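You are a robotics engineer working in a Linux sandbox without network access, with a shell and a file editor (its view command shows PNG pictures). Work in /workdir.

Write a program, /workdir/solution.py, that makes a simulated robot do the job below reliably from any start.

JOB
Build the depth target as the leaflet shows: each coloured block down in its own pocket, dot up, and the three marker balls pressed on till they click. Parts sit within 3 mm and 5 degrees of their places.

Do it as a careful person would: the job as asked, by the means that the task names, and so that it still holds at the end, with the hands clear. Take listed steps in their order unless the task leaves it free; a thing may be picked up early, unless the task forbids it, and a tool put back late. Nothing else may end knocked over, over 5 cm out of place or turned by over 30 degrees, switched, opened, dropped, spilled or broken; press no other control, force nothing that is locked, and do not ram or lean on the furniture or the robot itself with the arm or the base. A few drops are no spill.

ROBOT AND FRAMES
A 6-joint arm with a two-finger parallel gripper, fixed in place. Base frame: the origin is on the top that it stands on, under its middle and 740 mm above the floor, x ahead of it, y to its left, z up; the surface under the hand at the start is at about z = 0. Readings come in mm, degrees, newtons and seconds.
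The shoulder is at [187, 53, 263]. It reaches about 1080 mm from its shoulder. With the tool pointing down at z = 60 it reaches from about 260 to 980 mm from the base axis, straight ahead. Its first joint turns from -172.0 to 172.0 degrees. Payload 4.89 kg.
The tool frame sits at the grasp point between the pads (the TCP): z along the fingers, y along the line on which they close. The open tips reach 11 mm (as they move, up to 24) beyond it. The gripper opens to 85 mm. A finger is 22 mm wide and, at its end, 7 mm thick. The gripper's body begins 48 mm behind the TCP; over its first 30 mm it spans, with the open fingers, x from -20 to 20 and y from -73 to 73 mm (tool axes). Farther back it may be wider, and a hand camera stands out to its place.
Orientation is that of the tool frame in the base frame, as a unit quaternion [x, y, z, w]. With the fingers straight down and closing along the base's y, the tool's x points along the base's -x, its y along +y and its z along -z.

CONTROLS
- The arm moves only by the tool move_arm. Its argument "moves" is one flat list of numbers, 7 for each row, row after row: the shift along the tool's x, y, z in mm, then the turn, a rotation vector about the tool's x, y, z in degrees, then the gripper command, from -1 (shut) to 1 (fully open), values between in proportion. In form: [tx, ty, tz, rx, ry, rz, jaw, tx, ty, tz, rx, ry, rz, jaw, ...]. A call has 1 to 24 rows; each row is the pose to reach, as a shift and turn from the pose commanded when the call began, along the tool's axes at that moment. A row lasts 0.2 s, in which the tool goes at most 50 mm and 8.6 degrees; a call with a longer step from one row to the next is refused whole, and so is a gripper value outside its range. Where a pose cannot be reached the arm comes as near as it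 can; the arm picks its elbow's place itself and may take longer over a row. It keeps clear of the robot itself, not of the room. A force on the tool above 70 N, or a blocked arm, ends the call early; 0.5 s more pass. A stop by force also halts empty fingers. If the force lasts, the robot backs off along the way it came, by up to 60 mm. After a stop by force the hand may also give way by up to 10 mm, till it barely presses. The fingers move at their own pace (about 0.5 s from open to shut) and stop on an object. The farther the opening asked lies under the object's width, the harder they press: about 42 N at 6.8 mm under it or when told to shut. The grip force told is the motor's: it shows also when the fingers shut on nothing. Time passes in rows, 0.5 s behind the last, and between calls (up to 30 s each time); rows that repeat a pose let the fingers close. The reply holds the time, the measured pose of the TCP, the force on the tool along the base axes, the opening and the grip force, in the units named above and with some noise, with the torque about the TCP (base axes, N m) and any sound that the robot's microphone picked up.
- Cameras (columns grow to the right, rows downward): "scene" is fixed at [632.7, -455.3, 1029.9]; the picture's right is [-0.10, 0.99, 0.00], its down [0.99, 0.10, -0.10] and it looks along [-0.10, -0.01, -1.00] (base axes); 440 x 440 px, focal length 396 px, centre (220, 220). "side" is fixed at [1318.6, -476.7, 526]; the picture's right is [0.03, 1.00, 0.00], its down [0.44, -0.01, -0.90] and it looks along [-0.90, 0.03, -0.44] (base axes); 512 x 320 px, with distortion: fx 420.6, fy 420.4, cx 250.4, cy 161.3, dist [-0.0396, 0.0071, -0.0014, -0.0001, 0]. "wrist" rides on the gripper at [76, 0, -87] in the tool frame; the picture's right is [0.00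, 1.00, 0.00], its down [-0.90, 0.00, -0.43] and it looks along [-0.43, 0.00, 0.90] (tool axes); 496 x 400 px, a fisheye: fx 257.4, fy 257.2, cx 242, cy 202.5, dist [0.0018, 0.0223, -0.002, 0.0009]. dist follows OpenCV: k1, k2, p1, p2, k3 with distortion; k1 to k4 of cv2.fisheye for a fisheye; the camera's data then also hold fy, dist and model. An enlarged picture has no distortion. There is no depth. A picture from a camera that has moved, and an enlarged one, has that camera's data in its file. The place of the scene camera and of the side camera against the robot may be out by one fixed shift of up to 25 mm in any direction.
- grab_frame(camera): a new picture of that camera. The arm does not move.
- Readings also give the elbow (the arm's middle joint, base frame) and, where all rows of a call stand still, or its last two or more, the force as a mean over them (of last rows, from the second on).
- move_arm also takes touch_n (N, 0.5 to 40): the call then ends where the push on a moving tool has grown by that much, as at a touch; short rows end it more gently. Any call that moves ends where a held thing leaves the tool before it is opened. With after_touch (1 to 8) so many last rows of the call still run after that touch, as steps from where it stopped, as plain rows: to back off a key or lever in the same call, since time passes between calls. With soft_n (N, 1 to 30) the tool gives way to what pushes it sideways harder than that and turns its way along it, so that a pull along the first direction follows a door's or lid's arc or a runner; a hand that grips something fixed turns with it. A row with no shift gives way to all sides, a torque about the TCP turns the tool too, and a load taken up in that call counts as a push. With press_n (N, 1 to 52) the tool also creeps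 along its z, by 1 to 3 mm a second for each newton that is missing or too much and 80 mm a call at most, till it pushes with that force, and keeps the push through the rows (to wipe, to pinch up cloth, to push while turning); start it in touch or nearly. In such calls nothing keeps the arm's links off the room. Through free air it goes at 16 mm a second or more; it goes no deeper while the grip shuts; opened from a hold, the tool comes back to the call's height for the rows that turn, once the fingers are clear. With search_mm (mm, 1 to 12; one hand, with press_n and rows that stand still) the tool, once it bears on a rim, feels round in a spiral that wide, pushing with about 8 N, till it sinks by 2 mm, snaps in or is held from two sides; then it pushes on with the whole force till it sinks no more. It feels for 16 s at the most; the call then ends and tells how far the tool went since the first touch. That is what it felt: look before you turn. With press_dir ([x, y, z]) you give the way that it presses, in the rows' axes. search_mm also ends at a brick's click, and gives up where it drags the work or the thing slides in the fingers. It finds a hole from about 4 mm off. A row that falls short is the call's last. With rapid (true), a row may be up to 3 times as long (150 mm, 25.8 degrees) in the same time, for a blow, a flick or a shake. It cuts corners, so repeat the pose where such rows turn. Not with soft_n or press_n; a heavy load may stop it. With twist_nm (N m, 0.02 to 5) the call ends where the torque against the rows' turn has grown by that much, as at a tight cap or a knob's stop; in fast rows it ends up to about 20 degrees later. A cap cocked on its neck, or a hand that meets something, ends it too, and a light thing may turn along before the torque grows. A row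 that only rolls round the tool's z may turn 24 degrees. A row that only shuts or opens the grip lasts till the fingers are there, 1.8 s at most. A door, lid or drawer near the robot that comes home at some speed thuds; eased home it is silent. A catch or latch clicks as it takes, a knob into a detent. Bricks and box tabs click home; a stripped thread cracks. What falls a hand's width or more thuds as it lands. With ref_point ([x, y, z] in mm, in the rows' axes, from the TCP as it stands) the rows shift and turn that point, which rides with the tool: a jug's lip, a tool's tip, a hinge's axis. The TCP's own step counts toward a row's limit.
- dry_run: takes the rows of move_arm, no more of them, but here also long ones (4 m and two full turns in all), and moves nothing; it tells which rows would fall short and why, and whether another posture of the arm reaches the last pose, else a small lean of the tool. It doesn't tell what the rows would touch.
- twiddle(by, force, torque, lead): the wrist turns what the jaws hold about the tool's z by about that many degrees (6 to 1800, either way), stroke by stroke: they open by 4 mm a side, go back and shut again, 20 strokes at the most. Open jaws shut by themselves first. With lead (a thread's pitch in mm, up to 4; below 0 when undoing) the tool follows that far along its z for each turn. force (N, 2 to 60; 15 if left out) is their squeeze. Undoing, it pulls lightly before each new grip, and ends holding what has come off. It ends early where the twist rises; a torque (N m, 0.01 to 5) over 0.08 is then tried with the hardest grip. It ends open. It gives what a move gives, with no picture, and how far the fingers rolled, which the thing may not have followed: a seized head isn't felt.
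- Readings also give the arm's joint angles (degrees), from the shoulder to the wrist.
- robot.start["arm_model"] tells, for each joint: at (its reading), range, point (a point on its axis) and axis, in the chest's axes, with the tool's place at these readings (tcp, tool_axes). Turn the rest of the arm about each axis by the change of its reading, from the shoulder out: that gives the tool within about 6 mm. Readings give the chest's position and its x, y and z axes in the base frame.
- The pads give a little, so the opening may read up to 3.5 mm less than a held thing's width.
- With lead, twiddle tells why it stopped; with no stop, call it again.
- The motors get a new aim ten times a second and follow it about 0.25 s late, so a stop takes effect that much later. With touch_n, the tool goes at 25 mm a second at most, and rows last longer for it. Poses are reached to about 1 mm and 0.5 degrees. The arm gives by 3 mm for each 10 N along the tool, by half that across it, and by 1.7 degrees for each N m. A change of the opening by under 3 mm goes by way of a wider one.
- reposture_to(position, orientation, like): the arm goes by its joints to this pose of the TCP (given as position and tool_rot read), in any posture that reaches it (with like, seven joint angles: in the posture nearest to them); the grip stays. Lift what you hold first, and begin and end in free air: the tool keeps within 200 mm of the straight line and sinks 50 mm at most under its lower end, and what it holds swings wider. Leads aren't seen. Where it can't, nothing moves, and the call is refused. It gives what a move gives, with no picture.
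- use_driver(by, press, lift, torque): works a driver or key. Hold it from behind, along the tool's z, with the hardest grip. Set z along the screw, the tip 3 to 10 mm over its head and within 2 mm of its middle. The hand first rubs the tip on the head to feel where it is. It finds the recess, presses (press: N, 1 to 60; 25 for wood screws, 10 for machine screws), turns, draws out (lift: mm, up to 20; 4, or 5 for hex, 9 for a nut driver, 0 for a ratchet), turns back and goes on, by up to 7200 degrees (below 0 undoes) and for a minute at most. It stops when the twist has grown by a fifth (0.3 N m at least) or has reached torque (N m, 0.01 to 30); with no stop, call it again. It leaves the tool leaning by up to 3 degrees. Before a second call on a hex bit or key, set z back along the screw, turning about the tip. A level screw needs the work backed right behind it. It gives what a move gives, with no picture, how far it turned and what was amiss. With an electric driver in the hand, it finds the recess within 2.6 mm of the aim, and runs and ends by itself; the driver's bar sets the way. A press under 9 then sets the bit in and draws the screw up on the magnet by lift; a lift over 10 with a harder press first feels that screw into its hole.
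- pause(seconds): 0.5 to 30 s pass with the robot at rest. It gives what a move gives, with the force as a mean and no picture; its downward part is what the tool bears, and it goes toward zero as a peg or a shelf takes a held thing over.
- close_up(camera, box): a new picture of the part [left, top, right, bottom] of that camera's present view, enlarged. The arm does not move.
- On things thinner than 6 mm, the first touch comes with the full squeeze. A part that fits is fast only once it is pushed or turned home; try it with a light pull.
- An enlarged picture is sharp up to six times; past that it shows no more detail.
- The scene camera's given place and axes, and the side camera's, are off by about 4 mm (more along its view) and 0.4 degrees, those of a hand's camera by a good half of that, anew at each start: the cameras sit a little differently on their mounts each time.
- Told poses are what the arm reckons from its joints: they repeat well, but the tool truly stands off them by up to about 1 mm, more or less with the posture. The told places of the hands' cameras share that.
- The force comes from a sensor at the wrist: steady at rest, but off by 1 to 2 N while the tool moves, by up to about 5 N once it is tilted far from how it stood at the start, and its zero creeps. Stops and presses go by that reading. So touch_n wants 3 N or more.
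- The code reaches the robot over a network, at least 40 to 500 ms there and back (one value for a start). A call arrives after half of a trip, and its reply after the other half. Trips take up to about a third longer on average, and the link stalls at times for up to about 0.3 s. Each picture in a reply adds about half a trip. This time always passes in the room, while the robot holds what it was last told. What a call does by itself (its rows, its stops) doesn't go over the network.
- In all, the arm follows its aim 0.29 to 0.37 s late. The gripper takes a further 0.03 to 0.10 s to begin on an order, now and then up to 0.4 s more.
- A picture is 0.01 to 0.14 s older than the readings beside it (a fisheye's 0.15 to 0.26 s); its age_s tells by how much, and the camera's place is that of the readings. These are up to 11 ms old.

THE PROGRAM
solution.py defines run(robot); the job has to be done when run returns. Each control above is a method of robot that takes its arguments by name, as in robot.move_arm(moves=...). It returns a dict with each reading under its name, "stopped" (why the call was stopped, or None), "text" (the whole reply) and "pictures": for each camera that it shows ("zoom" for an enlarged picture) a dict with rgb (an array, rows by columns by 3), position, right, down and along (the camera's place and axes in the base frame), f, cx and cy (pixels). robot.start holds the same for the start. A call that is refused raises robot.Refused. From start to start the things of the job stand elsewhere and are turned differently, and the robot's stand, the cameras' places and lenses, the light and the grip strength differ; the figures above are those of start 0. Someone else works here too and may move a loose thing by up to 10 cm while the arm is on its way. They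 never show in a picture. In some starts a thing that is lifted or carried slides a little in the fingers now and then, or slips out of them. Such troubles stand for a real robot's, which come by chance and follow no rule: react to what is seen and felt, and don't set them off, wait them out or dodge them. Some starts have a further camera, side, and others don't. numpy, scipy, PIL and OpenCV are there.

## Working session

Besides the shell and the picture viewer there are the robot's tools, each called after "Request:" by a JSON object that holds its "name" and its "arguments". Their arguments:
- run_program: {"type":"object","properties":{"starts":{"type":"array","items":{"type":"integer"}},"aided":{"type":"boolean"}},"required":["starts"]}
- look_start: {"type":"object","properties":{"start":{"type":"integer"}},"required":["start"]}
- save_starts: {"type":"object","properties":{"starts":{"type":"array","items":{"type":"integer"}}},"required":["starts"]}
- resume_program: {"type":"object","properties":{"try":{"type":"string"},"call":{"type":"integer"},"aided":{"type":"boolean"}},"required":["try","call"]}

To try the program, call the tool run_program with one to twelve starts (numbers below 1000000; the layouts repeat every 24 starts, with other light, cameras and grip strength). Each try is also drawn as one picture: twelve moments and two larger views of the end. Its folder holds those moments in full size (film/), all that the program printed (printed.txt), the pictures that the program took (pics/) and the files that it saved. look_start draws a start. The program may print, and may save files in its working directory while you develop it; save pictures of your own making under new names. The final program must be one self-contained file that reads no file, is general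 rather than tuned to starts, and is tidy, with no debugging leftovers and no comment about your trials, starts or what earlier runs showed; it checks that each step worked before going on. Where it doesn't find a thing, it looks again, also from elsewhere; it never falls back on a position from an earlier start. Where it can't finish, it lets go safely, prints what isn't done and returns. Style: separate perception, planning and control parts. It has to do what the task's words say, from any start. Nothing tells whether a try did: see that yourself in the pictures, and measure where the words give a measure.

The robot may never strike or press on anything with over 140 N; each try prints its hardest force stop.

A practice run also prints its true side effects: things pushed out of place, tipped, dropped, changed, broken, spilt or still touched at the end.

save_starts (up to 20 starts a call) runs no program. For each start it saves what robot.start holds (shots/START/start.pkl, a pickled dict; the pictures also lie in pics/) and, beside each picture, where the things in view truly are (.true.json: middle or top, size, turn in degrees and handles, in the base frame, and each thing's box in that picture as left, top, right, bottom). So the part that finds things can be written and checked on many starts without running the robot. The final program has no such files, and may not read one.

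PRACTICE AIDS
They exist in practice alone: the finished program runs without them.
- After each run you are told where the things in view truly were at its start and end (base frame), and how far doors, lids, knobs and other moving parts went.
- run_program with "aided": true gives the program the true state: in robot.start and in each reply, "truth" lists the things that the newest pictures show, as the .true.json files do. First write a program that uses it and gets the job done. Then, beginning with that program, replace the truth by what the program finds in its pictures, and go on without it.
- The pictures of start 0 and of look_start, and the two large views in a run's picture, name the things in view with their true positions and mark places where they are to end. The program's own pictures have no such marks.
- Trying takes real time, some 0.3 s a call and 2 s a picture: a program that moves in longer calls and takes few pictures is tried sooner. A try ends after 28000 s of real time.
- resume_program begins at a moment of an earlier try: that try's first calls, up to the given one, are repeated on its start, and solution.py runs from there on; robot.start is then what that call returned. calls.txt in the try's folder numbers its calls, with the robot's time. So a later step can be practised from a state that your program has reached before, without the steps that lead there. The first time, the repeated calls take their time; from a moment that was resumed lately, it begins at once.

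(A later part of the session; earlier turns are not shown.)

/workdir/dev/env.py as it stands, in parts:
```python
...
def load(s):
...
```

```bash
cd /workdir && cat src/46_survey.py src/50_routes.py
```

```text
# ======================================================================================================================
# Perception: finding things on the table
# ======================================================================================================================

# Hue and strength of each colour, measured against the grey of the board.
COLOURS = {"red": (3, 1.0), "orange": (32, 1.1), "yellow": (51, 1.2), "green": (130, 0.5), "teal": (179, 0.85),
           "blue": (-142, 0.68), "purple": (-76, 0.5), "white": (35, 0.1), "grey": (35, 0.05), "table": (117, 0.14)}
TABLE_DARKNESS = 0.3


def chroma(colours):
    red, green, blue = np.moveaxis(np.log(colours + 10), -1, 0)
    return np.stack([red - (green + blue) / 2, 0.866 * (green - blue)], axis=-1)


def colour_parts(colours, name, grey):
    """The part of each colour along the named one, as a share of that, and the part across it."""
    hue, strength = COLOURS[name]
    along, across = np.moveaxis((chroma(colours) - chroma(grey)) @ turn(Z * hue)[:2, :2], -1, 0)
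    return along / strength, across


def likeness(colours, name, grey):
    """From 0 to 1, how much each colour looks like the named one."""
    along, across = colour_parts(colours, name, grey)
    if COLOURS[name][1] < 0.2:
        return np.exp(-(across / 0.09) ** 2 - (np.maximum(abs(along * COLOURS[name][1]) - 0.3, 0) / 0.1) ** 2)
    lit = np.clip(colours.max(axis=-1) / (0.6 * grey.mean()), 0.5, 1)
    return lit * np.clip((along - 0.45) / 0.3, 0, 1) * np.exp(-(across / (0.07 + 0.1 * abs(along))) ** 2)


def greenness(colours, grey):
    return np.clip(colour_parts(colours, "table", grey)[0], 0, 1)


def colours_at(views, points, blockers=Boxes()):
    """The colours of the points in all views that see them."""
    pixels = [view.project(points[view.sees(points, blockers)]) for view in views]
    return np.concatenate([np.zeros((0, 3))] + [view.colours(p[None])[0] for view, p in zip(views, pixels) if len(p)])


def board_grey(plate, views):
    """The board's colour: that of the plate's less green surroundings."""
    rings = [along_sides(rectangle(-PLATE_HALF - out, PLATE_HALF + out), 10, 0)[0] for out in (30, 45, 60)]
    colours = colours_at(views, carry(plate, raised(np.vstack(rings), -PLATE_THICKNESS)))
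    green = colour_parts(colours, "table", np.ones(3))[0]
    return np.median(colours[green <= np.quantile(green, 0.5)], axis=0)


class Chart:
    """A grid of points in a level plane, on which the pictures of several views are merged."""

    def __init__(self, frame, half, step):
        self.frame, self.step = frame, step
        xs, ys = (np.arange(-size, size, step) for size in half)
        self.points = carry(frame, raised(grid(ys, xs)[:, ::-1], 0)).reshape(len(ys), len(xs), 3)

    def merged(self, views, measure, blockers=Boxes()):
        """The mean, over the views that see a point, of what the measure makes of their pictures; 0 elsewhere."""
        total, count = np.zeros((2, *self.points.shape[:2]), np.float32)
        stride = max(1, int(6 / self.step))
        coarse = self.points[stride // 2::stride, stride // 2::stride]
        for view in views:
            seen = view.sees(coarse.reshape(-1, 3), blockers).reshape(coarse.shape[:2]).astype(np.uint8)
            seen = cv2.resize(seen, total.shape[::-1], interpolation=cv2.INTER_NEAREST)
            left, top, width, height = cv2.boundingRect(seen)
            if min(width, height) > 10:
                window = np.s_[top:top + height, left:left + width]
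                total[window] += seen[window] * measure(view.colours(view.project(self.points[window])))
                count += seen
        return total / np.maximum(count, 1)

    def peaks(self, values, apart):
        """Rows and columns of the values' peaks, the highest first."""
        size = 2 * int(apart / self.step) + 1
        rows, columns = np.nonzero((values == cv2.dilate(values, np.ones((size, size)))) & (values > 0.02))
        order = np.argsort(-values[rows, columns])
        return list(zip(rows[order], columns[order]))

    def placements(self, values, high, low, yaws):
        """Scores and poses, the best first, of a pattern whose marks lie on high and on low values."""
        marks = np.vstack([high, low]) / self.step
        weights = np.concatenate([np.full(len(high), 1 / len(high)), np.full(len(low), -1 / len(low))])
        radius, scores = int(np.linalg.norm(marks, axis=1).max()) + 2, []
        for spin in spins(yaws):
            kernel = np.zeros((2 * radius + 1,) * 2, np.float32)
            np.add.at(kernel, tuple(np.rint(marks @ spin[:2, :2].T + radius).astype(int).T[::-1]), weights)
            scores.append(cv2.filter2D(values, -1, kernel, borderType=cv2.BORDER_CONSTANT))
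        best, which = np.max(scores, axis=0), np.argmax(scores, axis=0)
        return [(best[at], pose(self.frame[:3, :3] @ turn(Z * yaws[which[at]]), self.points[at]))
                for at in self.peaks(best, 30)]


def find_plate(views, near, blockers=Boxes()):
    """The plate, found by its pattern of bright pockets and label on black."""
    def contrast(image):
        brightness = np.log(image.mean(axis=2) + 10)
        return cv2.GaussianBlur(np.clip(brightness - cv2.blur(brightness, (25, 25)), -0.5, 0.5), (0, 0), 0.8)

    chart = Chart(level_pose(*near[:2], BOARD_THICKNESS + PLATE_THICKNESS, 0), (750, 750), 4.0)
    floors = (np.array([step[2] for step in BLOCK_STEPS])[:, None] + grid([-7, 7], [-7, 7])).reshape(-1, 2)
    label = grid(np.linspace(LABEL_LOW[0] + 5, LABEL_HIGH[0] - 5, 14), [(LABEL_LOW[1] + LABEL_HIGH[1]) / 2])
    surround, border = (along_sides(rectangle(-PLATE_HALF - out, PLATE_HALF + out), 30, 10)[0] for out in (14, -5))
    body = np.vstack([grid([-60, 0, 60], range(-60, 61, 15)), grid([-90, -30, 30, 90], [-60, 0, 60]), -label, border])
    options = chart.placements(chart.merged(views, contrast, blockers), np.vstack([floors, label, surround]), body,
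                               np.arange(0, 360, 4.0))
    fits = [fit_shape(PLATE, frame @ pose(spin), views, blockers, (8, 6, 4, 3, 2), (20, 20, 20, 0.2, 0.2, 20),
                      tolerance=1.5) for _, frame in options[:3] for spin in spins((0, 180))]
    return best_fit(fits + [Fit(chart.frame, 0.0)])


def find_board(plate, views, grey):
    """The board under the plate, found as a grey rectangle on the green table; its +y side is left open."""
    chart = Chart(level_pose(*plate[:2, 3], BOARD_THICKNESS, 0), (600, 600), 3.0)
    values = chart.merged(views, lambda image: greenness(image, grey) - 0.5)
    outer, inner = (np.vstack([along_sides(rectangle(-BOARD_HALF - out, BOARD_HALF + out), 6, 0)[0] for out in outs])
                    for outs in ((2, 5, 9), (-2, -5, -9)))
    yaws, found = np.arange(0, 180, 3.0), None
    for _ in range(2):
        options = [frame for _, frame in chart.placements(values, outer, inner, yaws)
                   if np.all(abs(carry(inverse(frame), plate[:3, 3])[:2]) < BOARD_HALF)]
        if options:
            found, yaws = options[0], heading(options[0][:3, 0]) + np.arange(-2, 2.1, 0.5)
    return found


def find_leaflet(board, views, grey):
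    """The leaflet, found as a bright band that begins on the table beside one of the board's long sides."""
    def paper(image):
        return (1 - greenness(image, grey)) * (image.mean(axis=2) > 0.55 * grey.mean()) - 0.5

    options, along = [], np.linspace(-LEAFLET_HALF_WIDTH, LEAFLET_HALF_WIDTH, 100)
    for yaw in (0, 180):
        middle = board @ level_pose(0, 0, -BOARD_THICKNESS, yaw) @ pose(position=(BOARD_HALF[1] + 100) * Y)
        chart = Chart(middle, (450, 110), 2.0)
        found = chart.placements(chart.merged(views, paper), grid(along, (2, 4, 7, 14)), grid(along, (-2, -5, -10)),
                                 np.arange(-12, 12.1, 0.75))
        options += [option for option in found if np.all(abs(carry(inverse(middle), option[1][:3, 3])) < (220, 80, 1))]
    score, frame = max(options, key=lambda option: option[0], default=(0, None))
    return frame if score > 0.3 else None


def find_table(board, views, grey):
    """The corners of the table's top, as far as it is seen: the hull of the board and the green around it."""
    def green(image):
        along, across = colour_parts(image, "table", grey)
        return (along > 0.5) & (abs(across) < 0.2) & (image.mean(axis=2) > 0.35 * grey.mean())

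    chart = Chart(shifted(board, -BOARD_THICKNESS * Z), BOARD_HALF + (500, 350), 4.0)
    cloth = ndimage.binary_opening(chart.merged(views, green) > 0.6, np.ones((4, 4)))
    points = np.vstack([chart.points[cloth], carry(board, raised(rectangle(-BOARD_HALF, BOARD_HALF), 0))])
    return cv2.approxPolyDP(cv2.convexHull(points[:, :2].astype(np.float32)), 3, True)[:, 0].astype(float)


def evidence(image, shape, grey, step):
    """How much each pixel of a chart looks like the middle of this block or ball."""
    if shape is BALL:
        points, ways = around(0 * Z, X, Y, BALL_RADIUS * 1.05 / step, 48)
        maps = edge_maps(image)
        return np.mean([np.roll(maps[way], -np.rint(point[1::-1]).astype(int), axis=(0, 1))
                        for point, way in zip(points, way_bins(ways))], axis=0) ** 2
    alike = likeness(image, shape.colour, grey).astype(np.float32)
    if shape.colour == "white":
        green = greenness(image, grey)
        brightness = np.log((image[..., 0] + 10) / (grey[0] + 10)) + TABLE_DARKNESS * green
        ground = (brightness > -0.6) & (np.linalg.norm(chroma(image) - chroma(grey), axis=2) < 0.3)
        total, weight = (cv2.GaussianBlur(np.float32(v), (0, 0), 40 / step) for v in (ground * brightness, ground))
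        alike *= np.clip((brightness - total / (weight + 0.01) - 0.1) / 0.25, 0, 1) * (1 - green)
    return cv2.GaussianBlur(alike, (0, 0), 9 / step)


def candidates(shape, views, world, blockers, near=None):
    """Places on the table, or around a given point, where a block or a ball may lie; the most likely first."""
    frame, half = (world.board, BOARD_HALF + (330, 190)) if near is None else (pose(position=near), (130, 130))
    # Of the white block only the top stands out, so it is sought where that lies when it stands and when it is down.
    levels = ((2 * shape.foot + 5, shape.foot), (34, BLOCK_HALF)) if shape.colour == "white" else ((24, 0),)
    found = []
    for level, depth in levels:
        chart = Chart(shifted(frame, (level - frame[2, 3]) * Z), half, 1.25 if shape is BALL else 2.0)
        values = chart.merged(views, lambda image: evidence(image, shape, world.grey, chart.step), blockers)
        for at in chart.peaks(values, 12 if shape is BALL else 25):
            point = chart.points[at] - depth * Z
            on_plate = world.level_at(point) > BOARD_THICKNESS + 5
            at_leaflet = any(world.panel().hide(view.eye, on_level(view.eye, chart.points[at][None], 0))[0]
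                             for view in views)
            if inside(world.table, point[None], -30)[0] and world.room().distance(point * (1, 1, 0)) > 8:
                doubts = 2 * on_plate + at_leaflet + (not inside(world.table, point[None], 0)[0])
                found.append((values[at] * 0.45 ** doubts, point + on_plate * PLATE_THICKNESS * Z))
    return [point for _, point in sorted(found, key=lambda item: -item[0])]


def colour_share(shape, frame, views, blockers, grey):
    """How much of a block or a ball at this pose has its colour."""
    colours = colours_at(views, carry(frame, 0.65 * shape.corners), blockers)
    return likeness(colours, shape.colour, grey).mean() if len(colours) else 0.0


def recognise(shape, middle, views, world, blockers):
    """The pose of a block or a ball near the point; its support is cut where its colour or its place can't be."""
    views = [view for view in views if view.sees(middle + grid((-8, 8), (-8, 8), [0]), blockers).sum() > 1]
    if not views:
        return Fit(pose(position=middle), 0.0)
    fit = search_pose(shape, middle, views, blockers)
    fit.support *= min(1.0, colour_share(shape, fit.frame, views, blockers, world.grey) / 0.4)
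    if shape.boxes.at(fit.frame).gap(world.room()) < -8 or lowest(shape, fit.frame) < -10:
        fit.support *= 0.5
    return fit

# ======================================================================================================================
# Planning: routes and viewpoints
# ======================================================================================================================

ROW_SHIFT, ROW_TURN = 45.0, 8.0
TRAVEL_LEVEL = 110.0
ROUTE_MARGIN = 10.0
JOINT_COST = np.array([1.5, 2.0, 1.5, 1.0, 1.0, 0.5])


def tool_pointing(yaw, direction=-Z):
    """Tool orientation with the camera's side at this yaw, swung from straight down to point in the direction."""
    return swing(-Z, direction) @ turn(Z * yaw) @ POINTING_DOWN


def moving_boxes(tool, opening, load=Boxes()):
    """The arm, the hand and its load (given in the tool frame) at a tool pose; None where it is out of reach."""
    joints = joints_for(tool)
    if joints is None:
        return None
    return (hand_boxes(opening) + CAMERA_BODY + load).at(tool) + arm_boxes(tool, joints)


def clearance(tool, opening, obstacles, load=Boxes()):
    boxes = moving_boxes(tool, opening, load)
    return -np.inf if boxes is None else boxes.gap(obstacles)


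def effort(a, b):
    """A measure of the arm's way between two tool poses."""
    start, goal = joints_for(a), joints_for(b, JOINT_RESERVE)
    return np.inf if goal is None else 0.0 if start is None else abs(goal - start) @ JOINT_COST


def straight(a, b, step=ROW_SHIFT, winding=0):
    """Tool poses from a (left out) to b, close enough for rows; the lean and the yaw change evenly."""
    leans = [turn_vector(swing(-Z, frame[:3, 2])) for frame in (a, b)]
    yaws = [heading(turn(-vector) @ frame[:3, 0]) for vector, frame in zip(leans, (a, b))]
    spin = wrap(yaws[1] - yaws[0]) + 360 * winding
    rotation = np.hypot(1.2 * np.linalg.norm(leans[1] - leans[0]), spin) + 0.3 * np.linalg.norm(leans[1] - leans[0])
    count = max(1, int(np.ceil(max(np.linalg.norm(b[:3, 3] - a[:3, 3]) / step, rotation / ROW_TURN))))
    t = np.arange(1, count + 1)[:, None] / count
    rotations = turn(leans[0] + t * (leans[1] - leans[0])) @ turn(Z * (yaws[0] + t * spin)) @ POINTING_DOWN
    return list(pose(rotations, a[:3, 3] + t * (b[:3, 3] - a[:3, 3])))


def leg(a, b, step):
    """The straight way that the joints can follow without meeting a limit, or None."""
    for winding in (0, 1, -1):
        poses = straight(a, b, step, winding)
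        joints = [joints_for(tool) for tool in poses]
        if all(j is not None for j in joints):
            start = joints_for(a)
            track = np.array(joints if start is None else [start] + joints)
            if abs(np.diff(track, axis=0)).max(initial=0) < 45:
                return poses
    return None


def lifted(tool, opening, load, level):
    """The pose raised until all of the hand is above the level, and drawn in if the arm is too short for that."""
    rise = max(0.0, level - (hand_boxes(opening) + CAMERA_BODY + load).at(tool).lowest())
    inward = unit((SHOULDER - tool[:3, 3]) * (1, 1, 0))
    poses = [shifted(tool, Z * rise + inward * back) for back in (0, 10, 25, 50, 90)]
    return next((p for p in poses if joints_for(p, JOINT_RESERVE / 2) is not None), poses[0])


def route(start, goal, world, opening, load=Boxes(), without=None, step=ROW_SHIFT):
    """Legs of tool poses that lead clear of everything: up, across above the parts, and down. None if there is none."""
    obstacles = world.obstacles(without)
    ends = [gap for gap in (clearance(tool, opening, obstacles, load) for tool in (start, goal)) if gap > -np.inf]
    margin = min(ROUTE_MARGIN, min(ends, default=0) - 1.5)
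    middle = (start[:3, 3] + goal[:3, 3]) / 2 if world.plate is None else world.plate[:3, 3]
    for level, detour in itertools.product((TRAVEL_LEVEL, 170, 290), (False, True)):
        up, over = (lifted(tool, opening, load, level) for tool in (start, goal))
        stops = [start, up, over, goal]
        if detour:
            stops[2:2] = [pose(tool[:3, :3], (*middle[:2], max(up[2, 3], over[2, 3]))) for tool in (up, over)]
        legs = [leg(a, b, step) for a, b in zip(stops, stops[1:]) if b is goal or max(difference(a, b)) > 1]
        if all(poses is not None for poses in legs):
            if all(clearance(tool, opening, obstacles, load) > margin for poses in legs for tool in poses):
                return legs
    return None


def viewpoints(start, target, directions, distance, world, part=None, yaws=range(0, 360, 30), sight=13.0):
    """Tool poses, the nearest first, at which the hand's camera has a free view of the target from one of the
    directions. The target then lies `sight` degrees off the tool's axis, towards the fingers."""
    options = []
    for direction, yaw in itertools.product(directions, yaws):
        level = tool_pointing(yaw)
        rotation = swing(level @ turn(-Y * sight) @ Z, -direction) @ level
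        tool = pose(rotation, target + distance * direction - rotation @ CAMERA_MOUNT[:3, 3])
        options.append((effort(start, tool) + angle(rotation[:, 2], -Z), tool, direction))
    obstacles, blockers = world.obstacles(), world.things(part) + world.panel()
    probes = target + np.vstack([np.zeros(3), 14 * grid([-1, 1], [-1, 1], [0])])
    found = []
    for cost, tool, direction in sorted(options, key=lambda option: option[0]):
        if cost < np.inf and clearance(tool, JAW_SPAN, obstacles) > 2 * ROUTE_MARGIN:
            if part is None or not blockers.hide(target + distance * direction, probes).any():
                yield tool
            else:
                found.append(tool)
    yield from found
```

```bash
cd /workdir && cat src/54_grasps.py src/60_control.py dev/collect.py dev/env.py dev/build.py dev/t_plan.py dev/mkworlds.py dev/t_surv.py
```

```text
# ======================================================================================================================
# Planning: grasps, and where to take a part
# ======================================================================================================================

APPROACH, LIFT = 50.0, 30.0
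JAW_ROOM, TIGHT_JAW_ROOM = 14.0, 7.0
GROUND_GAP, THING_GAP, AMPLE_GAP = 1.5, 2.0, 8.0
SEAT_LEAN, WORK_LEAN = 24.0, 75.0
NO_WAY = (np.inf, None)


@dataclass(eq=False)
class Grasp:
    """How a part is held: its pose in the tool frame, its width there, and how well the pads lie on it (0 to 1)."""
    held: np.ndarray
    width: float
    hold: float

    def tool(self, frame):
        """The tool's pose when the part is at this pose."""
        return frame @ inverse(self.held)

    @property
    def slant(self):
        """The angle between the tool and the part's axis; 0 for a grasp straight from its top."""
        return angle(self.held[:3, 2], -Z)


def grips(shape):
    """The ways to close on a part: axes whose y is the closing line, the width, and a measure of the hold, which takes
    a test of whether spots in the x and z of those axes lie under the pads."""
    if shape is BALL:
        disc = np.vstack([around(np.zeros(2), X[:2], Y[:2], radius, 12)[0] for radius in (3, 4.5, 6, 8, 10)])
        return [(spin, 2 * BALL_RADIUS, lambda under: 3 * under(disc).mean() - 2) for spin in spins(range(0, 180, 20))]
    length = np.arange(BLOCK_CHAMFER + 1 - shape.foot, shape.foot, 2)
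    side = grid(np.arange(1 - BLOCK_HALF, BLOCK_HALF - BLOCK_CUT, 2), length)
    ridge, end = grid((-5, 0, 5), length), grid(np.arange(-13, 12, 2), np.arange(-13, 12, 2))
    return [(turn(Z * 0), 2 * BLOCK_HALF, lambda under: under(side).sum() / 95),
            (turn(Z * 90), 2 * BLOCK_HALF, lambda under: under(side).sum() / 95),
            (turn(Z * 45), 2 * BLOCK_HALF * np.sqrt(2), lambda under: under(ridge).sum() / 55),
            (turn(X * 90), 2 * shape.foot, lambda under: under(end).sum() / 150)]


def under_pads(held, tip, spots):
    x, _, z = carry(held, np.insert(spots, 1, 0, axis=1)).T
    return (abs(x) <= PAD_HALF_WIDTH) & (z <= tip) & (z >= tip - PAD_LENGTH)


@functools.cache
def grasps(shape):
    """All grasps of a part in which the pads get a fair hold and nothing else of the hand touches it."""
    depths = (14, 11, 8, 7, 6, 5) if shape is BALL else np.arange(14, 7 - shape.foot, -2 if shape.foot < 20 else -3)
    pitches = np.arange(-100, 101, 10) if shape is BALL else np.arange(-180, 180, 10)
    found = []
    for axes, width, measure in grips(shape):
        tip, fingers = tip_reach(width), hand_boxes(width + 1)
        for pitch, aside, depth in grid(pitches, (-4, 0, 4), depths):
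            place = pose(turn(Y * pitch) @ POINTING_DOWN, (aside, 0, tip - depth))
            hold, held = min(1.0, measure(functools.partial(under_pads, place, tip))), place @ pose(axes.T)
            if hold > 0.33 and (shape is BALL or shape.boxes.at(held).gap(fingers, 2) > 0.2):
                hold -= 0.02 * abs(aside) + 0.004 * abs(depth - 5)
                found += [Grasp(pose(spin) @ held, width, hold) for spin in spins((0, 180))]
    return found


class Room:
    """Judges how much room the hand has among the things on the table."""

    def __init__(self, ground, things):
        self.ground, self.things = ground, things

    def spare(self, tool, opening):
        """Room beyond the least that the hand needs at this pose, up to an ample amount; below 0 it can't go there."""
        joints = joints_for(tool, JOINT_RESERVE)
        if joints is None:
            return -np.inf
        fingers = hand_boxes(opening).at(tool)
        spare = 2 * (fingers.gap(self.ground, AMPLE_GAP) - GROUND_GAP)
        if spare >= 0:
            spare = min(spare, fingers.gap(self.things, AMPLE_GAP) - THING_GAP)
        if spare >= 0:
            bulk = CAMERA_BODY.at(tool) + arm_boxes(tool, joints)
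            spare = min(spare, bulk.gap(self.ground + self.things, 2 * ROUTE_MARGIN) - ROUTE_MARGIN)
        return spare

    def crowding(self, tool, width, jaw_room):
        """The cost of having little room where the hand takes or leaves a part: it comes, closes or opens, and lifts."""
        spare, opening, back = np.inf, min(width + jaw_room, JAW_SPAN), -APPROACH * tool[:3, 2]
        for offset, jaws in ((0, opening), (0, width), (back, opening), (0.4 * back, opening), (LIFT * Z, width)):
            spare = min(spare, self.spare(shifted(tool, offset + 0 * Z), jaws))
            if spare < 0:
                return np.inf
        return 1.5 * (1 - spare / (AMPLE_GAP - THING_GAP)) ** 2


def ranked(options, judge, slack=0.15):
    """Yields (cost, result), the cheapest first. Options are (cost, item); judge gives an item's further cost and its
    result, and is asked only as far as needed."""
    queue = sorted((cost, number, False, item) for number, (cost, item) in enumerate(options) if cost < np.inf)
    while queue:
        cost, number, judged, item = heapq.heappop(queue)
        if judged:
            yield cost + slack, item
        else:
            further, result = judge(item)
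            if further < np.inf:
                heapq.heappush(queue, (cost + further - slack, number, True, result))


def leading_on(choices, onward, wanted, limit):
    """Of the first choices from which there is a way on, the cheapest with that way's cost."""
    totals = ((cost + onward(item), item) for cost, item in itertools.islice(choices, limit))
    found = itertools.islice((total for total in totals if total[0] < np.inf), wanted)
    return min(found, key=lambda total: total[0], default=NO_WAY)


def resting_poses(shape, upright):
    """How a part can rest on a level surface, up to a turn about the vertical."""
    if upright:
        rotations = [np.eye(3)]
    elif shape is BALL:
        rotations = turn(Y * BALL_LYING) @ spins(range(0, 360, 5))
    else:
        rotations = [swing(normal, -Z) for normal in shape.normals[:5]]
    return [pose(rotation, -lowest(shape, pose(rotation)) * Z) for rotation in rotations]


class Planner:
    """Decides how to grasp a part and where to take it: to its seat, or first to a free spot on the board, from which
    it can be grasped better. Each choice comes as (cost, result), or as NO_WAY."""

    def __init__(self, world, part, tool):
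        self.world, self.part, self.tool = world, part, tool
        self.room = Room(world.ground(), world.things(part) + world.room())
        self.room_at_seat = Room(world.ground(), world.things(part, part.post) + world.room())
        self.spots = self._free_spots()

    def _free_spots(self):
        world = self.world
        spots = carry(world.board, raised(grid(*(np.arange(35 - half, half - 34, 15) for half in BOARD_HALF)), 0))
        free = (self.room.things + PLATE.slab.at(world.plate)).distance(spots + 10 * Z)
        reach = np.linalg.norm((spots - SHOULDER)[:, :2], axis=1)
        costs = (np.maximum(85 - free, 0) / 25) ** 2 + (np.maximum(abs(reach - 610) - 140, 0) / 80) ** 2
        costs += np.linalg.norm(spots - self.part.frame[:3, 3], axis=1) / 1000
        chosen = []
        for cost, spot in sorted(zip(costs[free > 40], spots[free > 40]), key=lambda item: item[0]):
            if len(chosen) < 8 and all(np.linalg.norm(spot - other) > 40 for _, other in chosen):
                chosen.append((cost, spot))
        return chosen

    def _places(self, grasp, options, room):
        return ranked([(cost + effort(self.tool, grasp.tool(frame)) / 800, frame) for cost, frame in options],
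                      lambda frame: (room.crowding(grasp.tool(frame), grasp.width, TIGHT_JAW_ROOM), frame))

    def seat(self, grasp):
        """The part's pose in its seat."""
        if grasp.slant > SEAT_LEAN or grasp.width > 2 * BLOCK_HALF:
            return NO_WAY
        frames = self.world.plate @ self.part.seat @ pose(spins(range(0, 360, 20) if self.part.is_ball else [0]))
        return next(self._places(grasp, [(0, frame) for frame in frames], self.room_at_seat), NO_WAY)

    def resting_places(self, grasp, upright):
        """Yields poses in which to set the part down, standing or lying."""
        rest = min(resting_poses(self.part.shape, upright), key=lambda rest: grasp.tool(rest)[2, 2])
        tool = grasp.tool(rest)
        if angle(tool[:3, 2], -Z) < WORK_LEAN and hand_boxes(grasp.width).at(tool).lowest() > GROUND_GAP:
            yield from self._places(grasp, [(cost, level_pose(*spot, yaw) @ rest) for cost, spot in self.spots
                                            for yaw in range(0, 360, 30)], self.room)

    def _grasps(self, frame, slant_cost):
        """Yields the grasps of the part at this pose, each with the opening to come with."""
        def judge(grasp):
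            cost = self.room.crowding(grasp.tool(frame), grasp.width, JAW_ROOM)
            tight = self.room.crowding(grasp.tool(frame), grasp.width, TIGHT_JAW_ROOM) + 0.5 if cost > 0.5 else np.inf
            return min(cost, tight), (grasp, min(grasp.width + (JAW_ROOM if cost < tight else TIGHT_JAW_ROOM), JAW_SPAN))

        everything = grasps(self.part.shape)
        helds = np.array([grasp.held for grasp in everything])
        tools = frame @ inverse(helds)
        leans, turns = angle(tools[:, :3, 2], -Z), angle(tools[:, :3, 0], self.tool[:3, 0])
        costs = 2 * (1 - np.array([grasp.hold for grasp in everything])) + (leans / 50) ** 2 + turns / 1500
        costs += slant_cost(angle(helds[:, :3, 2], -Z))
        return ranked(zip(np.where(leans < WORK_LEAN, costs, np.inf), everything), judge)

    def grasp_to_seat(self, frame):
        choices = self._grasps(frame, lambda slant: np.where(slant < SEAT_LEAN - 3, slant / 20, np.inf))
        return leading_on(choices, lambda choice: self.seat(choice[0])[0], 8, 400)

    def grasp_to_stand(self, frame):
        choices = self._grasps(frame, lambda slant: np.where(slant < WORK_LEAN - 3, (slant / 50) ** 2, np.inf))
        return leading_on(choices, lambda choice: next(self.resting_places(choice[0], True), NO_WAY)[0], 3, 80)

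    def grasp_to_lay(self, frame):
        choices = self._grasps(frame, np.zeros_like)
        return leading_on(choices, lambda choice: next(self.resting_places(choice[0], False), NO_WAY)[0], 3, 200)

    def grasp(self):
        """The grasp with which to take the part now and the opening to come with, or None."""
        fallback = None
        for choose, bound in ((self.grasp_to_seat, 3.5), (self.grasp_to_stand, 7.0), (self.grasp_to_lay, 4.0)):
            cost, choice = choose(self.part.frame)
            if cost < bound and not (choose == self.grasp_to_lay and self.part.laid and fallback):
                return choice
            fallback = fallback or choice
        return fallback

    def resting_place(self, grasp):
        """Where to set the held part down so that it can be grasped better, standing if that can be; or None."""
        for upright, onward in ((True, self.grasp_to_seat), (False, self.grasp_to_stand)):
            for cost_on in (lambda frame: onward(frame)[0], lambda frame: 0):
                frame = leading_on(self.resting_places(grasp, upright), cost_on, 1 if upright else 4, 14)[1]
                if frame is not None:
                    return frame
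        return None

# ======================================================================================================================
# Control
# ======================================================================================================================

MAX_ROWS = 24


class Trouble(Exception):
    """A step didn't work; the text says how."""


class Arm:
    """The robot's controls in terms of poses. Rows are reckoned from the measured pose, so errors don't add up."""

    def __init__(self, robot):
        self.robot = robot
        self.opening = JAW_SPAN
        self._note(robot.start)

    def _note(self, reply):
        self.reply = reply
        self.tool = pose(Rotation.from_quat(reply["tool_rot"]).as_matrix(), reply["position"])
        self.width = reply["grip_width"]
        self.force = np.array(reply.get("mean force") or reply["contact_force"], float)

    def move(self, poses, **options):
        """One call through the poses. Returns why it was stopped, or None."""
        relative = inverse(self.tool) @ np.array(poses)
        jaw = np.full(len(poses), np.clip(2 * self.opening / JAW_SPAN - 1, -1, 1))
        rows = np.column_stack([relative[:, :3, 3], turn_vector(relative[:, :3, :3]), jaw])
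        try:
            self._note(self.robot.move_arm(moves=rows.ravel().tolist(), **options))
        except self.robot.Refused as refusal:
            raise Trouble(f"a move was refused: {refusal}") from refusal
        return self.reply["stopped"]

    def follow(self, legs):
        """Travels through free air, resting briefly at each corner."""
        poses = [tool for poses in legs for tool in poses + poses[-1:]]
        while poses:
            count = min(len(poses), MAX_ROWS - 4)
            stopped = self.move(poses[:count])
            if stopped:
                raise Trouble(f"the arm was stopped on its way: {stopped}")
            poses = poses[count:]

    def go_straight(self, goal, step=ROW_SHIFT):
        self.follow([straight(self.tool, goal, step)])

    def set_opening(self, opening):
        self.opening = opening
        self.move([self.tool] * 2)

import pickle
def fisheye_px(P):
    r=np.hypot(P[:,0],P[:,1]); th=np.arctan2(r,P[:,2]); k=[0.0018,0.0223,-0.002,0.0009]
    d=th*(1+k[0]*th**2+k[1]*th**4+k[2]*th**6+k[3]*th**8)/np.maximum(r,1e-9)
    return np.c_[242+257.4*P[:,0]*d,202.5+257.2*P[:,1]*d]
def run(robot):
    arm=Arm(robot); W=World(); log=[]; truth={}
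    def note(r):
        for t in r.get('truth',[]):
            k=t['name'] if 'ball' not in t['name'] else 'ball%d_%d'%tuple(t['centre'][:2]); truth[k]=t
    def pic(tag,cam='wrist',pts=None):
        if pts is None: r=robot.grab_frame(camera=cam)
        else:
            uv=fisheye_px(carry(inverse(arm.tool@CAMERA_MOUNT),pts)); lo=np.clip(uv.min(0),0,[496,400]);hi=np.clip(uv.max(0),0,[496,400])
            r=robot.close_up(camera=cam,box=[int(v) for v in (*lo,*hi)])
        if len(log)<4: print(r.keys(), r['text'][:300])
        note(r); log.append(dict(tag=tag,pic=list(r['pictures'].values())[0],tool=arm.tool,width=arm.width))
    def ring(target,radius):
        eye=carry(arm.tool,CAMERA_MOUNT[:3,3]); d=unit(target-eye); u=unit(np.cross(d,arm.tool[:3,1]))
        return around(target,u,np.cross(d,u),radius,12)[0]
    def go(gen):
        for k,tool in zip(range(6),gen):
            legs=route(arm.tool,tool,W,85)
            if legs: arm.follow(legs); return True
        print('NO ROUTE'); return False
    note(robot.start)
    arm.go_straight(pose(arm.tool[:3,:3],[*arm.tool[:2,3],400]))
    out=unit((arm.tool[:3,3]-SHOULDER)*[1,1,0]); arm.go_straight(pose(arm.tool[:3,:3],SHOULDER*[1,1,0]+out*400+Z*400))
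    pic('scene','scene')
    t=truth['target plate']; W.plate=level_pose(*t['centre'][:2],26,t['yaw'])
    yaw=135 if t['centre'][1]<-300 else 180
    if 'target kit board' in truth: t=truth['target kit board']; W.board=level_pose(*t['centre'][:2],10,t['yaw'])
    else: W.board=level_pose(*t['centre'][:2],10,yaw)@pose(position=(0,-40,0))
    W.leaflet=W.board@pose(position=(0,245,-10))
    byaw=heading(W.board[:3,0]); yaws=None
    for s,aim in ((300,300),(100,200),(-100,-200),(-300,-300)):
        target=carry(W.board,(aim,15,10)); ok=False
        for back in range(0,400,25):
            eye=carry(W.board,(s+back,15,500)); d=eye-target
            if go(viewpoints(arm.tool,target,[unit(d)],np.linalg.norm(d),W,yaws=yaws or (byaw+90,byaw-90),sight=7)): break
        pic('survey',pts=ring(target,265))
        if abs(s)==100: pic('wide')
    if 'leaflet' in truth: t=truth['leaflet']; W.leaflet=level_pose(*t['centre'][:2],0,t['yaw'])@pose(position=(0,-96.5,0))
    print(sorted(truth))
    balls=[t for k,t in truth.items() if k.startswith('ball')]
    for p in W.parts:
        t=balls.pop() if p.is_ball else truth[p.name]; p.frame=level_pose(*t['centre'],t['yaw']); p.t=t
    for yaw in (0,120,240):
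        target=W.plate[:3,3]
        go(viewpoints(arm.tool,target,[direction_at(yaw,15)],300,W,yaws=[yaw,yaw+20]))
        pic('plate',pts=ring(target,150))
    rng=np.random.default_rng(int(W.plate[0,3])); todo=[p for p in W.parts if p.t['tilt'] or 'white' in p.name or 'green' in p.name or p is W.parts[-1] or rng.random()<0.15]
    for p in todo:
        target=np.array(p.t['centre']); used=[]
        for k in range(2):
            dirs=[d for d in (direction_at(a,30) for a in range(0,360,30)) if all(angle(d,u)>45 for u in used)]
            if go(viewpoints(arm.tool,target,dirs,230,W,part=p)):
                used.append(unit(carry(arm.tool,CAMERA_MOUNT[:3,3])-target)); pic(('part',p.t),pts=ring(target,62))
    pickle.dump(dict(log=log,truth=truth),open('data.pkl','wb'))
import sys;sys.path.insert(0,'/workdir/dev');from mont import *;import pickle,json,glob,time,build
exec(build.source())
np.set_printoptions(precision=2,suppress=True,linewidth=170)
def load(s):
    d=pickle.load(open(glob.glob('/workdir/runs/00[78]_start%s/data.pkl'%s)[0],'rb')); m=Mount()
    for e in d['log']:
        e['view']=View(e['pic'],Mount()) if e['tag']=='scene' else View(e['pic'],m,hand_boxes(e['width']).grown(2).at(e['tool']))
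    d['mount']=m; d['by']=lambda tag:[e['view'] for e in d['log'] if e['tag']==tag]
    t=d['truth']['target plate']; d['plate']=level_pose(*t['centre'][:2],27,t['yaw'])
    d['parts']={}
    for e in d['log']:
        if not isinstance(e['tag'],str): d['parts'].setdefault((e['tag'][1]['name'],*e['tag'][1]['centre']),(e['tag'][1],[]))[1].append(e['view'])
    return d
DS=[0,2,4,6,11,14,17,19,20,22,23]
def draw(view,items,k=2,blockers=None):
    im=cv2.resize(np.clip(view.image,0,255).astype(np.uint8),None,fx=k,fy=k,interpolation=cv2.INTER_CUBIC)
    for shape,frame in items:
        p,w,s=view.outline(shape,frame,blockers or Boxes())
        for q,sg in zip(view.project(p)*k-0.5,s): cv2.circle(im,tuple(int(v*16) for v in q),20,{0:(255,0,255),1:(255,0,0),-1:(0,255,255)}[int(sg)],-1,cv2.LINE_AA,4)
    return im
import glob,sys
def source(skip=()):
    return ''.join(open(f).read() for f in sorted(glob.glob('/workdir/src/*.py')) if not any(k in f for k in skip))
if __name__=='__main__':
    s=source()
    for f in sys.argv[1:]: s+='\n'+open(f).read()
    open('/workdir/solution.py','w').write(s.rstrip()+'\n')
exec(open('dev/env.py').read())
A=pickle.load(open('dev/worlds.pkl','rb')); parts=kit_parts(); t0=time.time()
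print([len(grasps(p.shape)) for p in parts],'%.1fs'%(time.time()-t0))
for s in map(int,sys.argv[1:]):
    W=World(*A[s][:3],parts=parts); o='%d:'%s
    for p,f in zip(W.parts,A[s][3]): p.frame=f; p.laid=False
    tool=pose(tool_pointing(180),(500,-200,300))
    for p in W.parts:
        o+='\n  %s lean %.0f:'%(p.name[:6],lean(p.frame)); n=0
        for k in range(4):
            t0=time.time(); P=Planner(W,p,tool); c=P.grasp()
            if c is None: o+=' NONE'; break
            g,op=c; tool=g.tool(p.frame); sp=P.room.crowding(tool,g.width,op-g.width); P.tool=tool; dest=P.seat(g)[1]; seat=dest is not None
            if not seat: dest=P.resting_place(g)
            r=route(shifted(tool,LIFT*Z),shifted(g.tool(dest),LIFT*Z),W,g.width,p.shape.boxes.at(g.held),p)
            o+=' [w%.0f+%.0f slant %.0f toollean %.0f hold %.2f crowd %.1f/%.1f -> %s %.1fs%s]'%(g.width,op-g.width,g.slant,angle(tool[:3,2],-Z),g.hold,sp,(P.room_at_seat if seat else P.room).crowding(g.tool(dest),g.width,7),'seat' if seat else 'lean%.0f'%lean(dest),time.time()-t0,'' if r else ' NOROUTE')
            p.frame=dest; tool=g.tool(dest); n+=1; p.laid=lean(dest)>45
            if seat: break
        if n==1 and sp<0.3 and r and time.time()-t0<2: o=o[:o.rindex('\n')]
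    print(o,flush=True)
exec(open('dev/env.py').read())
out={}
for s in DS:
    d=load(s); W=World(); W.plate=calibrate(d['mount'],d['plate'],d['by']('plate'),Boxes()).frame; V=d['by']('survey'); tr=d['truth']
    W.board=level_pose(*tr['target kit board']['centre'][:2],10,tr['target kit board']['yaw']); t=tr['leaflet']; W.leaflet=level_pose(*t['centre'][:2],0,t['yaw'])@pose(position=(0,-96.5,0))
    balls=[t for k,t in tr.items() if k.startswith('ball')]; F=[]
    for p in W.parts:
        t=balls.pop() if p.is_ball else tr[p.name]; f=level_pose(*t['centre'],t['yaw'])@pose(position=4.5*Z*p.is_ball)
        if t['tilt']: f=search_pose(p.shape,np.array(t['centre']),d['parts'][(t['name'],*t['centre'])][1],Boxes()).frame; f=shifted(f,Z*max(0,-lowest(p.shape,f)))
        F.append(f)
    out[s]=(W.plate,W.board,W.leaflet,F)
pickle.dump(out,open('dev/worlds.pkl','wb'))
exec(open('dev/env.py').read())
def truthframe(t): return np.array(t['centre'])
for s in map(int,sys.argv[1:]):
    d=load(s); W=World(); W.plate=calibrate(d['mount'],d['plate'],d['by']('plate'),Boxes()).frame; V=d['by']('survey'); tr=d['truth']
    W.grey=board_grey(W.plate,V); W.board=level_pose(*tr['target kit board']['centre'][:2],10,tr['target kit board']['yaw']); t=tr['leaflet']; W.leaflet=level_pose(*t['centre'][:2],0,t['yaw'])@pose(position=(0,-96.5,0))
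    W.table=find_table(W.board,V+d['by']('wide'),W.grey); l=find_leaflet(W.board,V+d['by']('wide'),W.grey); q=carry(inverse(W.board),raised(W.table,0))
    o='%d: table %s %s leaf %.0f\n  '%(s,q.min(0)[:2].round(),q.max(0)[:2].round(),difference(l,W.leaflet)[0]); t0=time.time()
    for p in [W.parts[k] for k in (0,2,3,4,5,6,7,1,8)]:
        bl=W.things(p).grown(2)+W.room(); C=candidates(p.shape,V,W,bl)
        if p.is_ball:
            T=[np.array(t['centre']) for k,t in tr.items() if k.startswith('ball')]; o+='\n   balls'
            for c in C[:0]:
                f=recognise(BALL,c,V,W,bl); e=min(np.linalg.norm(carry(f.frame,-4.5*Z)-t) for t in T); o+=' [%.2f e%.0f l%d]'%(f.support,e,lean(f.frame))
        else:
            t=tr[p.name]; F=[recognise(p.shape,c,V,W,bl) for c in C[:4 if 'white' in p.name else 1]]; k=int(np.argmax([f.support for f in F])); f=F[k]; p.frame=f.frame
            others=[g.support for g in F if difference(g.frame,f.frame)[0]>8]
            e=np.linalg.norm(f.frame[:3,3]-t['centre']); dl=lean(f.frame)-t['tilt']
            o+=' %s#%d %.2f/%.2f%s'%(p.name[0],k,f.support,max(others,default=0),' E%.0f,%.0f'%(e,dl) if e>3 or abs(dl)>4 else '')
    print(o,'%.0fs'%(time.time()-t0),flush=True)
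```

View /workdir/start0/pics/000_scene.png

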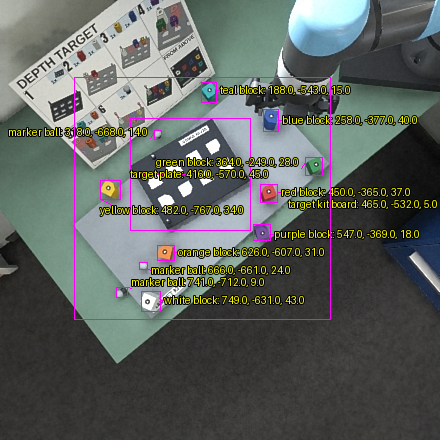

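```bash
cd /workdir && cat dev/t_scene.py dev/mont.py; ls runs; cat runs/008_start23/calls.txt 2>/dev/null | head -8 || true; ls runs/* -d | tail -1 | xargs ls; python - <<'E'
import pickle
s=pickle.load(open('shots/0/start.pkl','rb'))
print({k:(v if k not in('pictures','text','arm_model') else '...') for k,v in s.items()})
print({k:[kk for kk in v] for k,v in s['pictures'].items()})
E
```

```text
exec(open('dev/env.py').read())
def err(f,t,off=0):
    if f is None: return 'NONE'
    if t is None: return '?'
    T=level_pose(*t['centre'][:2],0,t['yaw'])@pose(position=(0,off,0)); return '%s %.1f'%(carry(inverse(T),f[:3,3]).round(),wrap(2*(heading(f[:3,0])-t['yaw']))/2 if 'board' in t['name'] else wrap(heading(f[:3,0])-t['yaw']))
def go(name,views,tr,near):
    t0=time.time(); p=find_plate(views,near); t1=time.time(); g=board_grey(p.frame,views); b=find_board(p.frame,views,g); l=find_leaflet(b,views,g)
    print(name,'%.1f %.1f'%(t1-t0,time.time()-t1),'plate %.2f'%p.support,err(p.frame,tr.get('target plate')),'board',err(b,tr.get('target kit board')),'leaf',err(l,tr.get('leaflet'),-96.5))
for s in DS:
    d=load(s); v=d['by']('scene'); go('%d scene'%s,v,d['truth'],v[0].eye)
    calibrate(d['mount'],d['plate'],d['by']('plate'),Boxes()); go('   wrist',d['by']('survey')+d['by']('wide'),d['truth'],d['plate'][:3,3]+50)
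import cv2,numpy as np
def mont(ims,cols,size=500,out='/workdir/m.png',rgb=True):
    t=[]
    for i in ims:
        if i.ndim==2: i=cv2.cvtColor(i.astype(np.uint8),cv2.COLOR_GRAY2RGB)
        s=size/max(i.shape[:2]); j=cv2.resize(i,None,fx=s,fy=s,interpolation=cv2.INTER_CUBIC if s>1 else cv2.INTER_AREA)
        c=np.zeros((size,size,3),np.uint8); c[:j.shape[0],:j.shape[1]]=j[:size,:size]; t.append(c)
    while len(t)%cols: t.append(t[0]*0)
    m=np.vstack([np.hstack(t[k:k+cols]) for k in range(0,len(t),cols)])
    cv2.imwrite(out,m[...,::-1] if rgb else m)
003_start11
004_start11
005_start19
006_start19
007_start22
007_start4
008_start0
008_start11
008_start14
008_start17
008_start19
008_start2
008_start20
008_start22
008_start23
008_start6
1 1.4 s move_arm
2 3.0 s move_arm
3 3.3 s grab_frame
4 7.4 s move_arm
5 7.7 s close_up
6 10.2 s move_arm
7 10.5 s close_up
8 11.0 s grab_frame
calls.txt
data.pkl
film
film.png
pics
printed.txt
solution.py
{'stopped': None, 'text': '...', 'time_s': 0.0, 'position': [362.7, -378.6, 366.4], 'tool_rot': [0.0, 1.0, 0.001, -0.001], 'contact_force': [0.0, 0.0, 0.0], 'torque': [0.0, 0.0, 0.0], 'grip_width': 85.2, 'grip_force': 0.0, 'joint angles': [-67.3, -2.1, 0.0, 103.8, 101.6, 90.0, -67.3], 'elbow': [59.0, 19.2, 688.1], 'chest position': [-1.6, 1.4, 263.1], 'chest axes': [[1.0, 0.0004, 0.0], [-0.0004, 1.0, 0.0], [0.0, 0.0, 1.0]], 'pictures': '...', 'arm_model': '...'}
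{'scene': ['position', 'right', 'down', 'along', 'f', 'cx', 'cy', 'age_s', 'rgb'], 'wrist': ['position', 'right', 'down', 'along', 'f', 'cx', 'cy', 'fy', 'dist', 'model', 'age_s', 'rgb'], 'side': ['position', 'right', 'down', 'along', 'f', 'cx', 'cy', 'fy', 'dist', 'model', 'age_s', 'rgb']}
```

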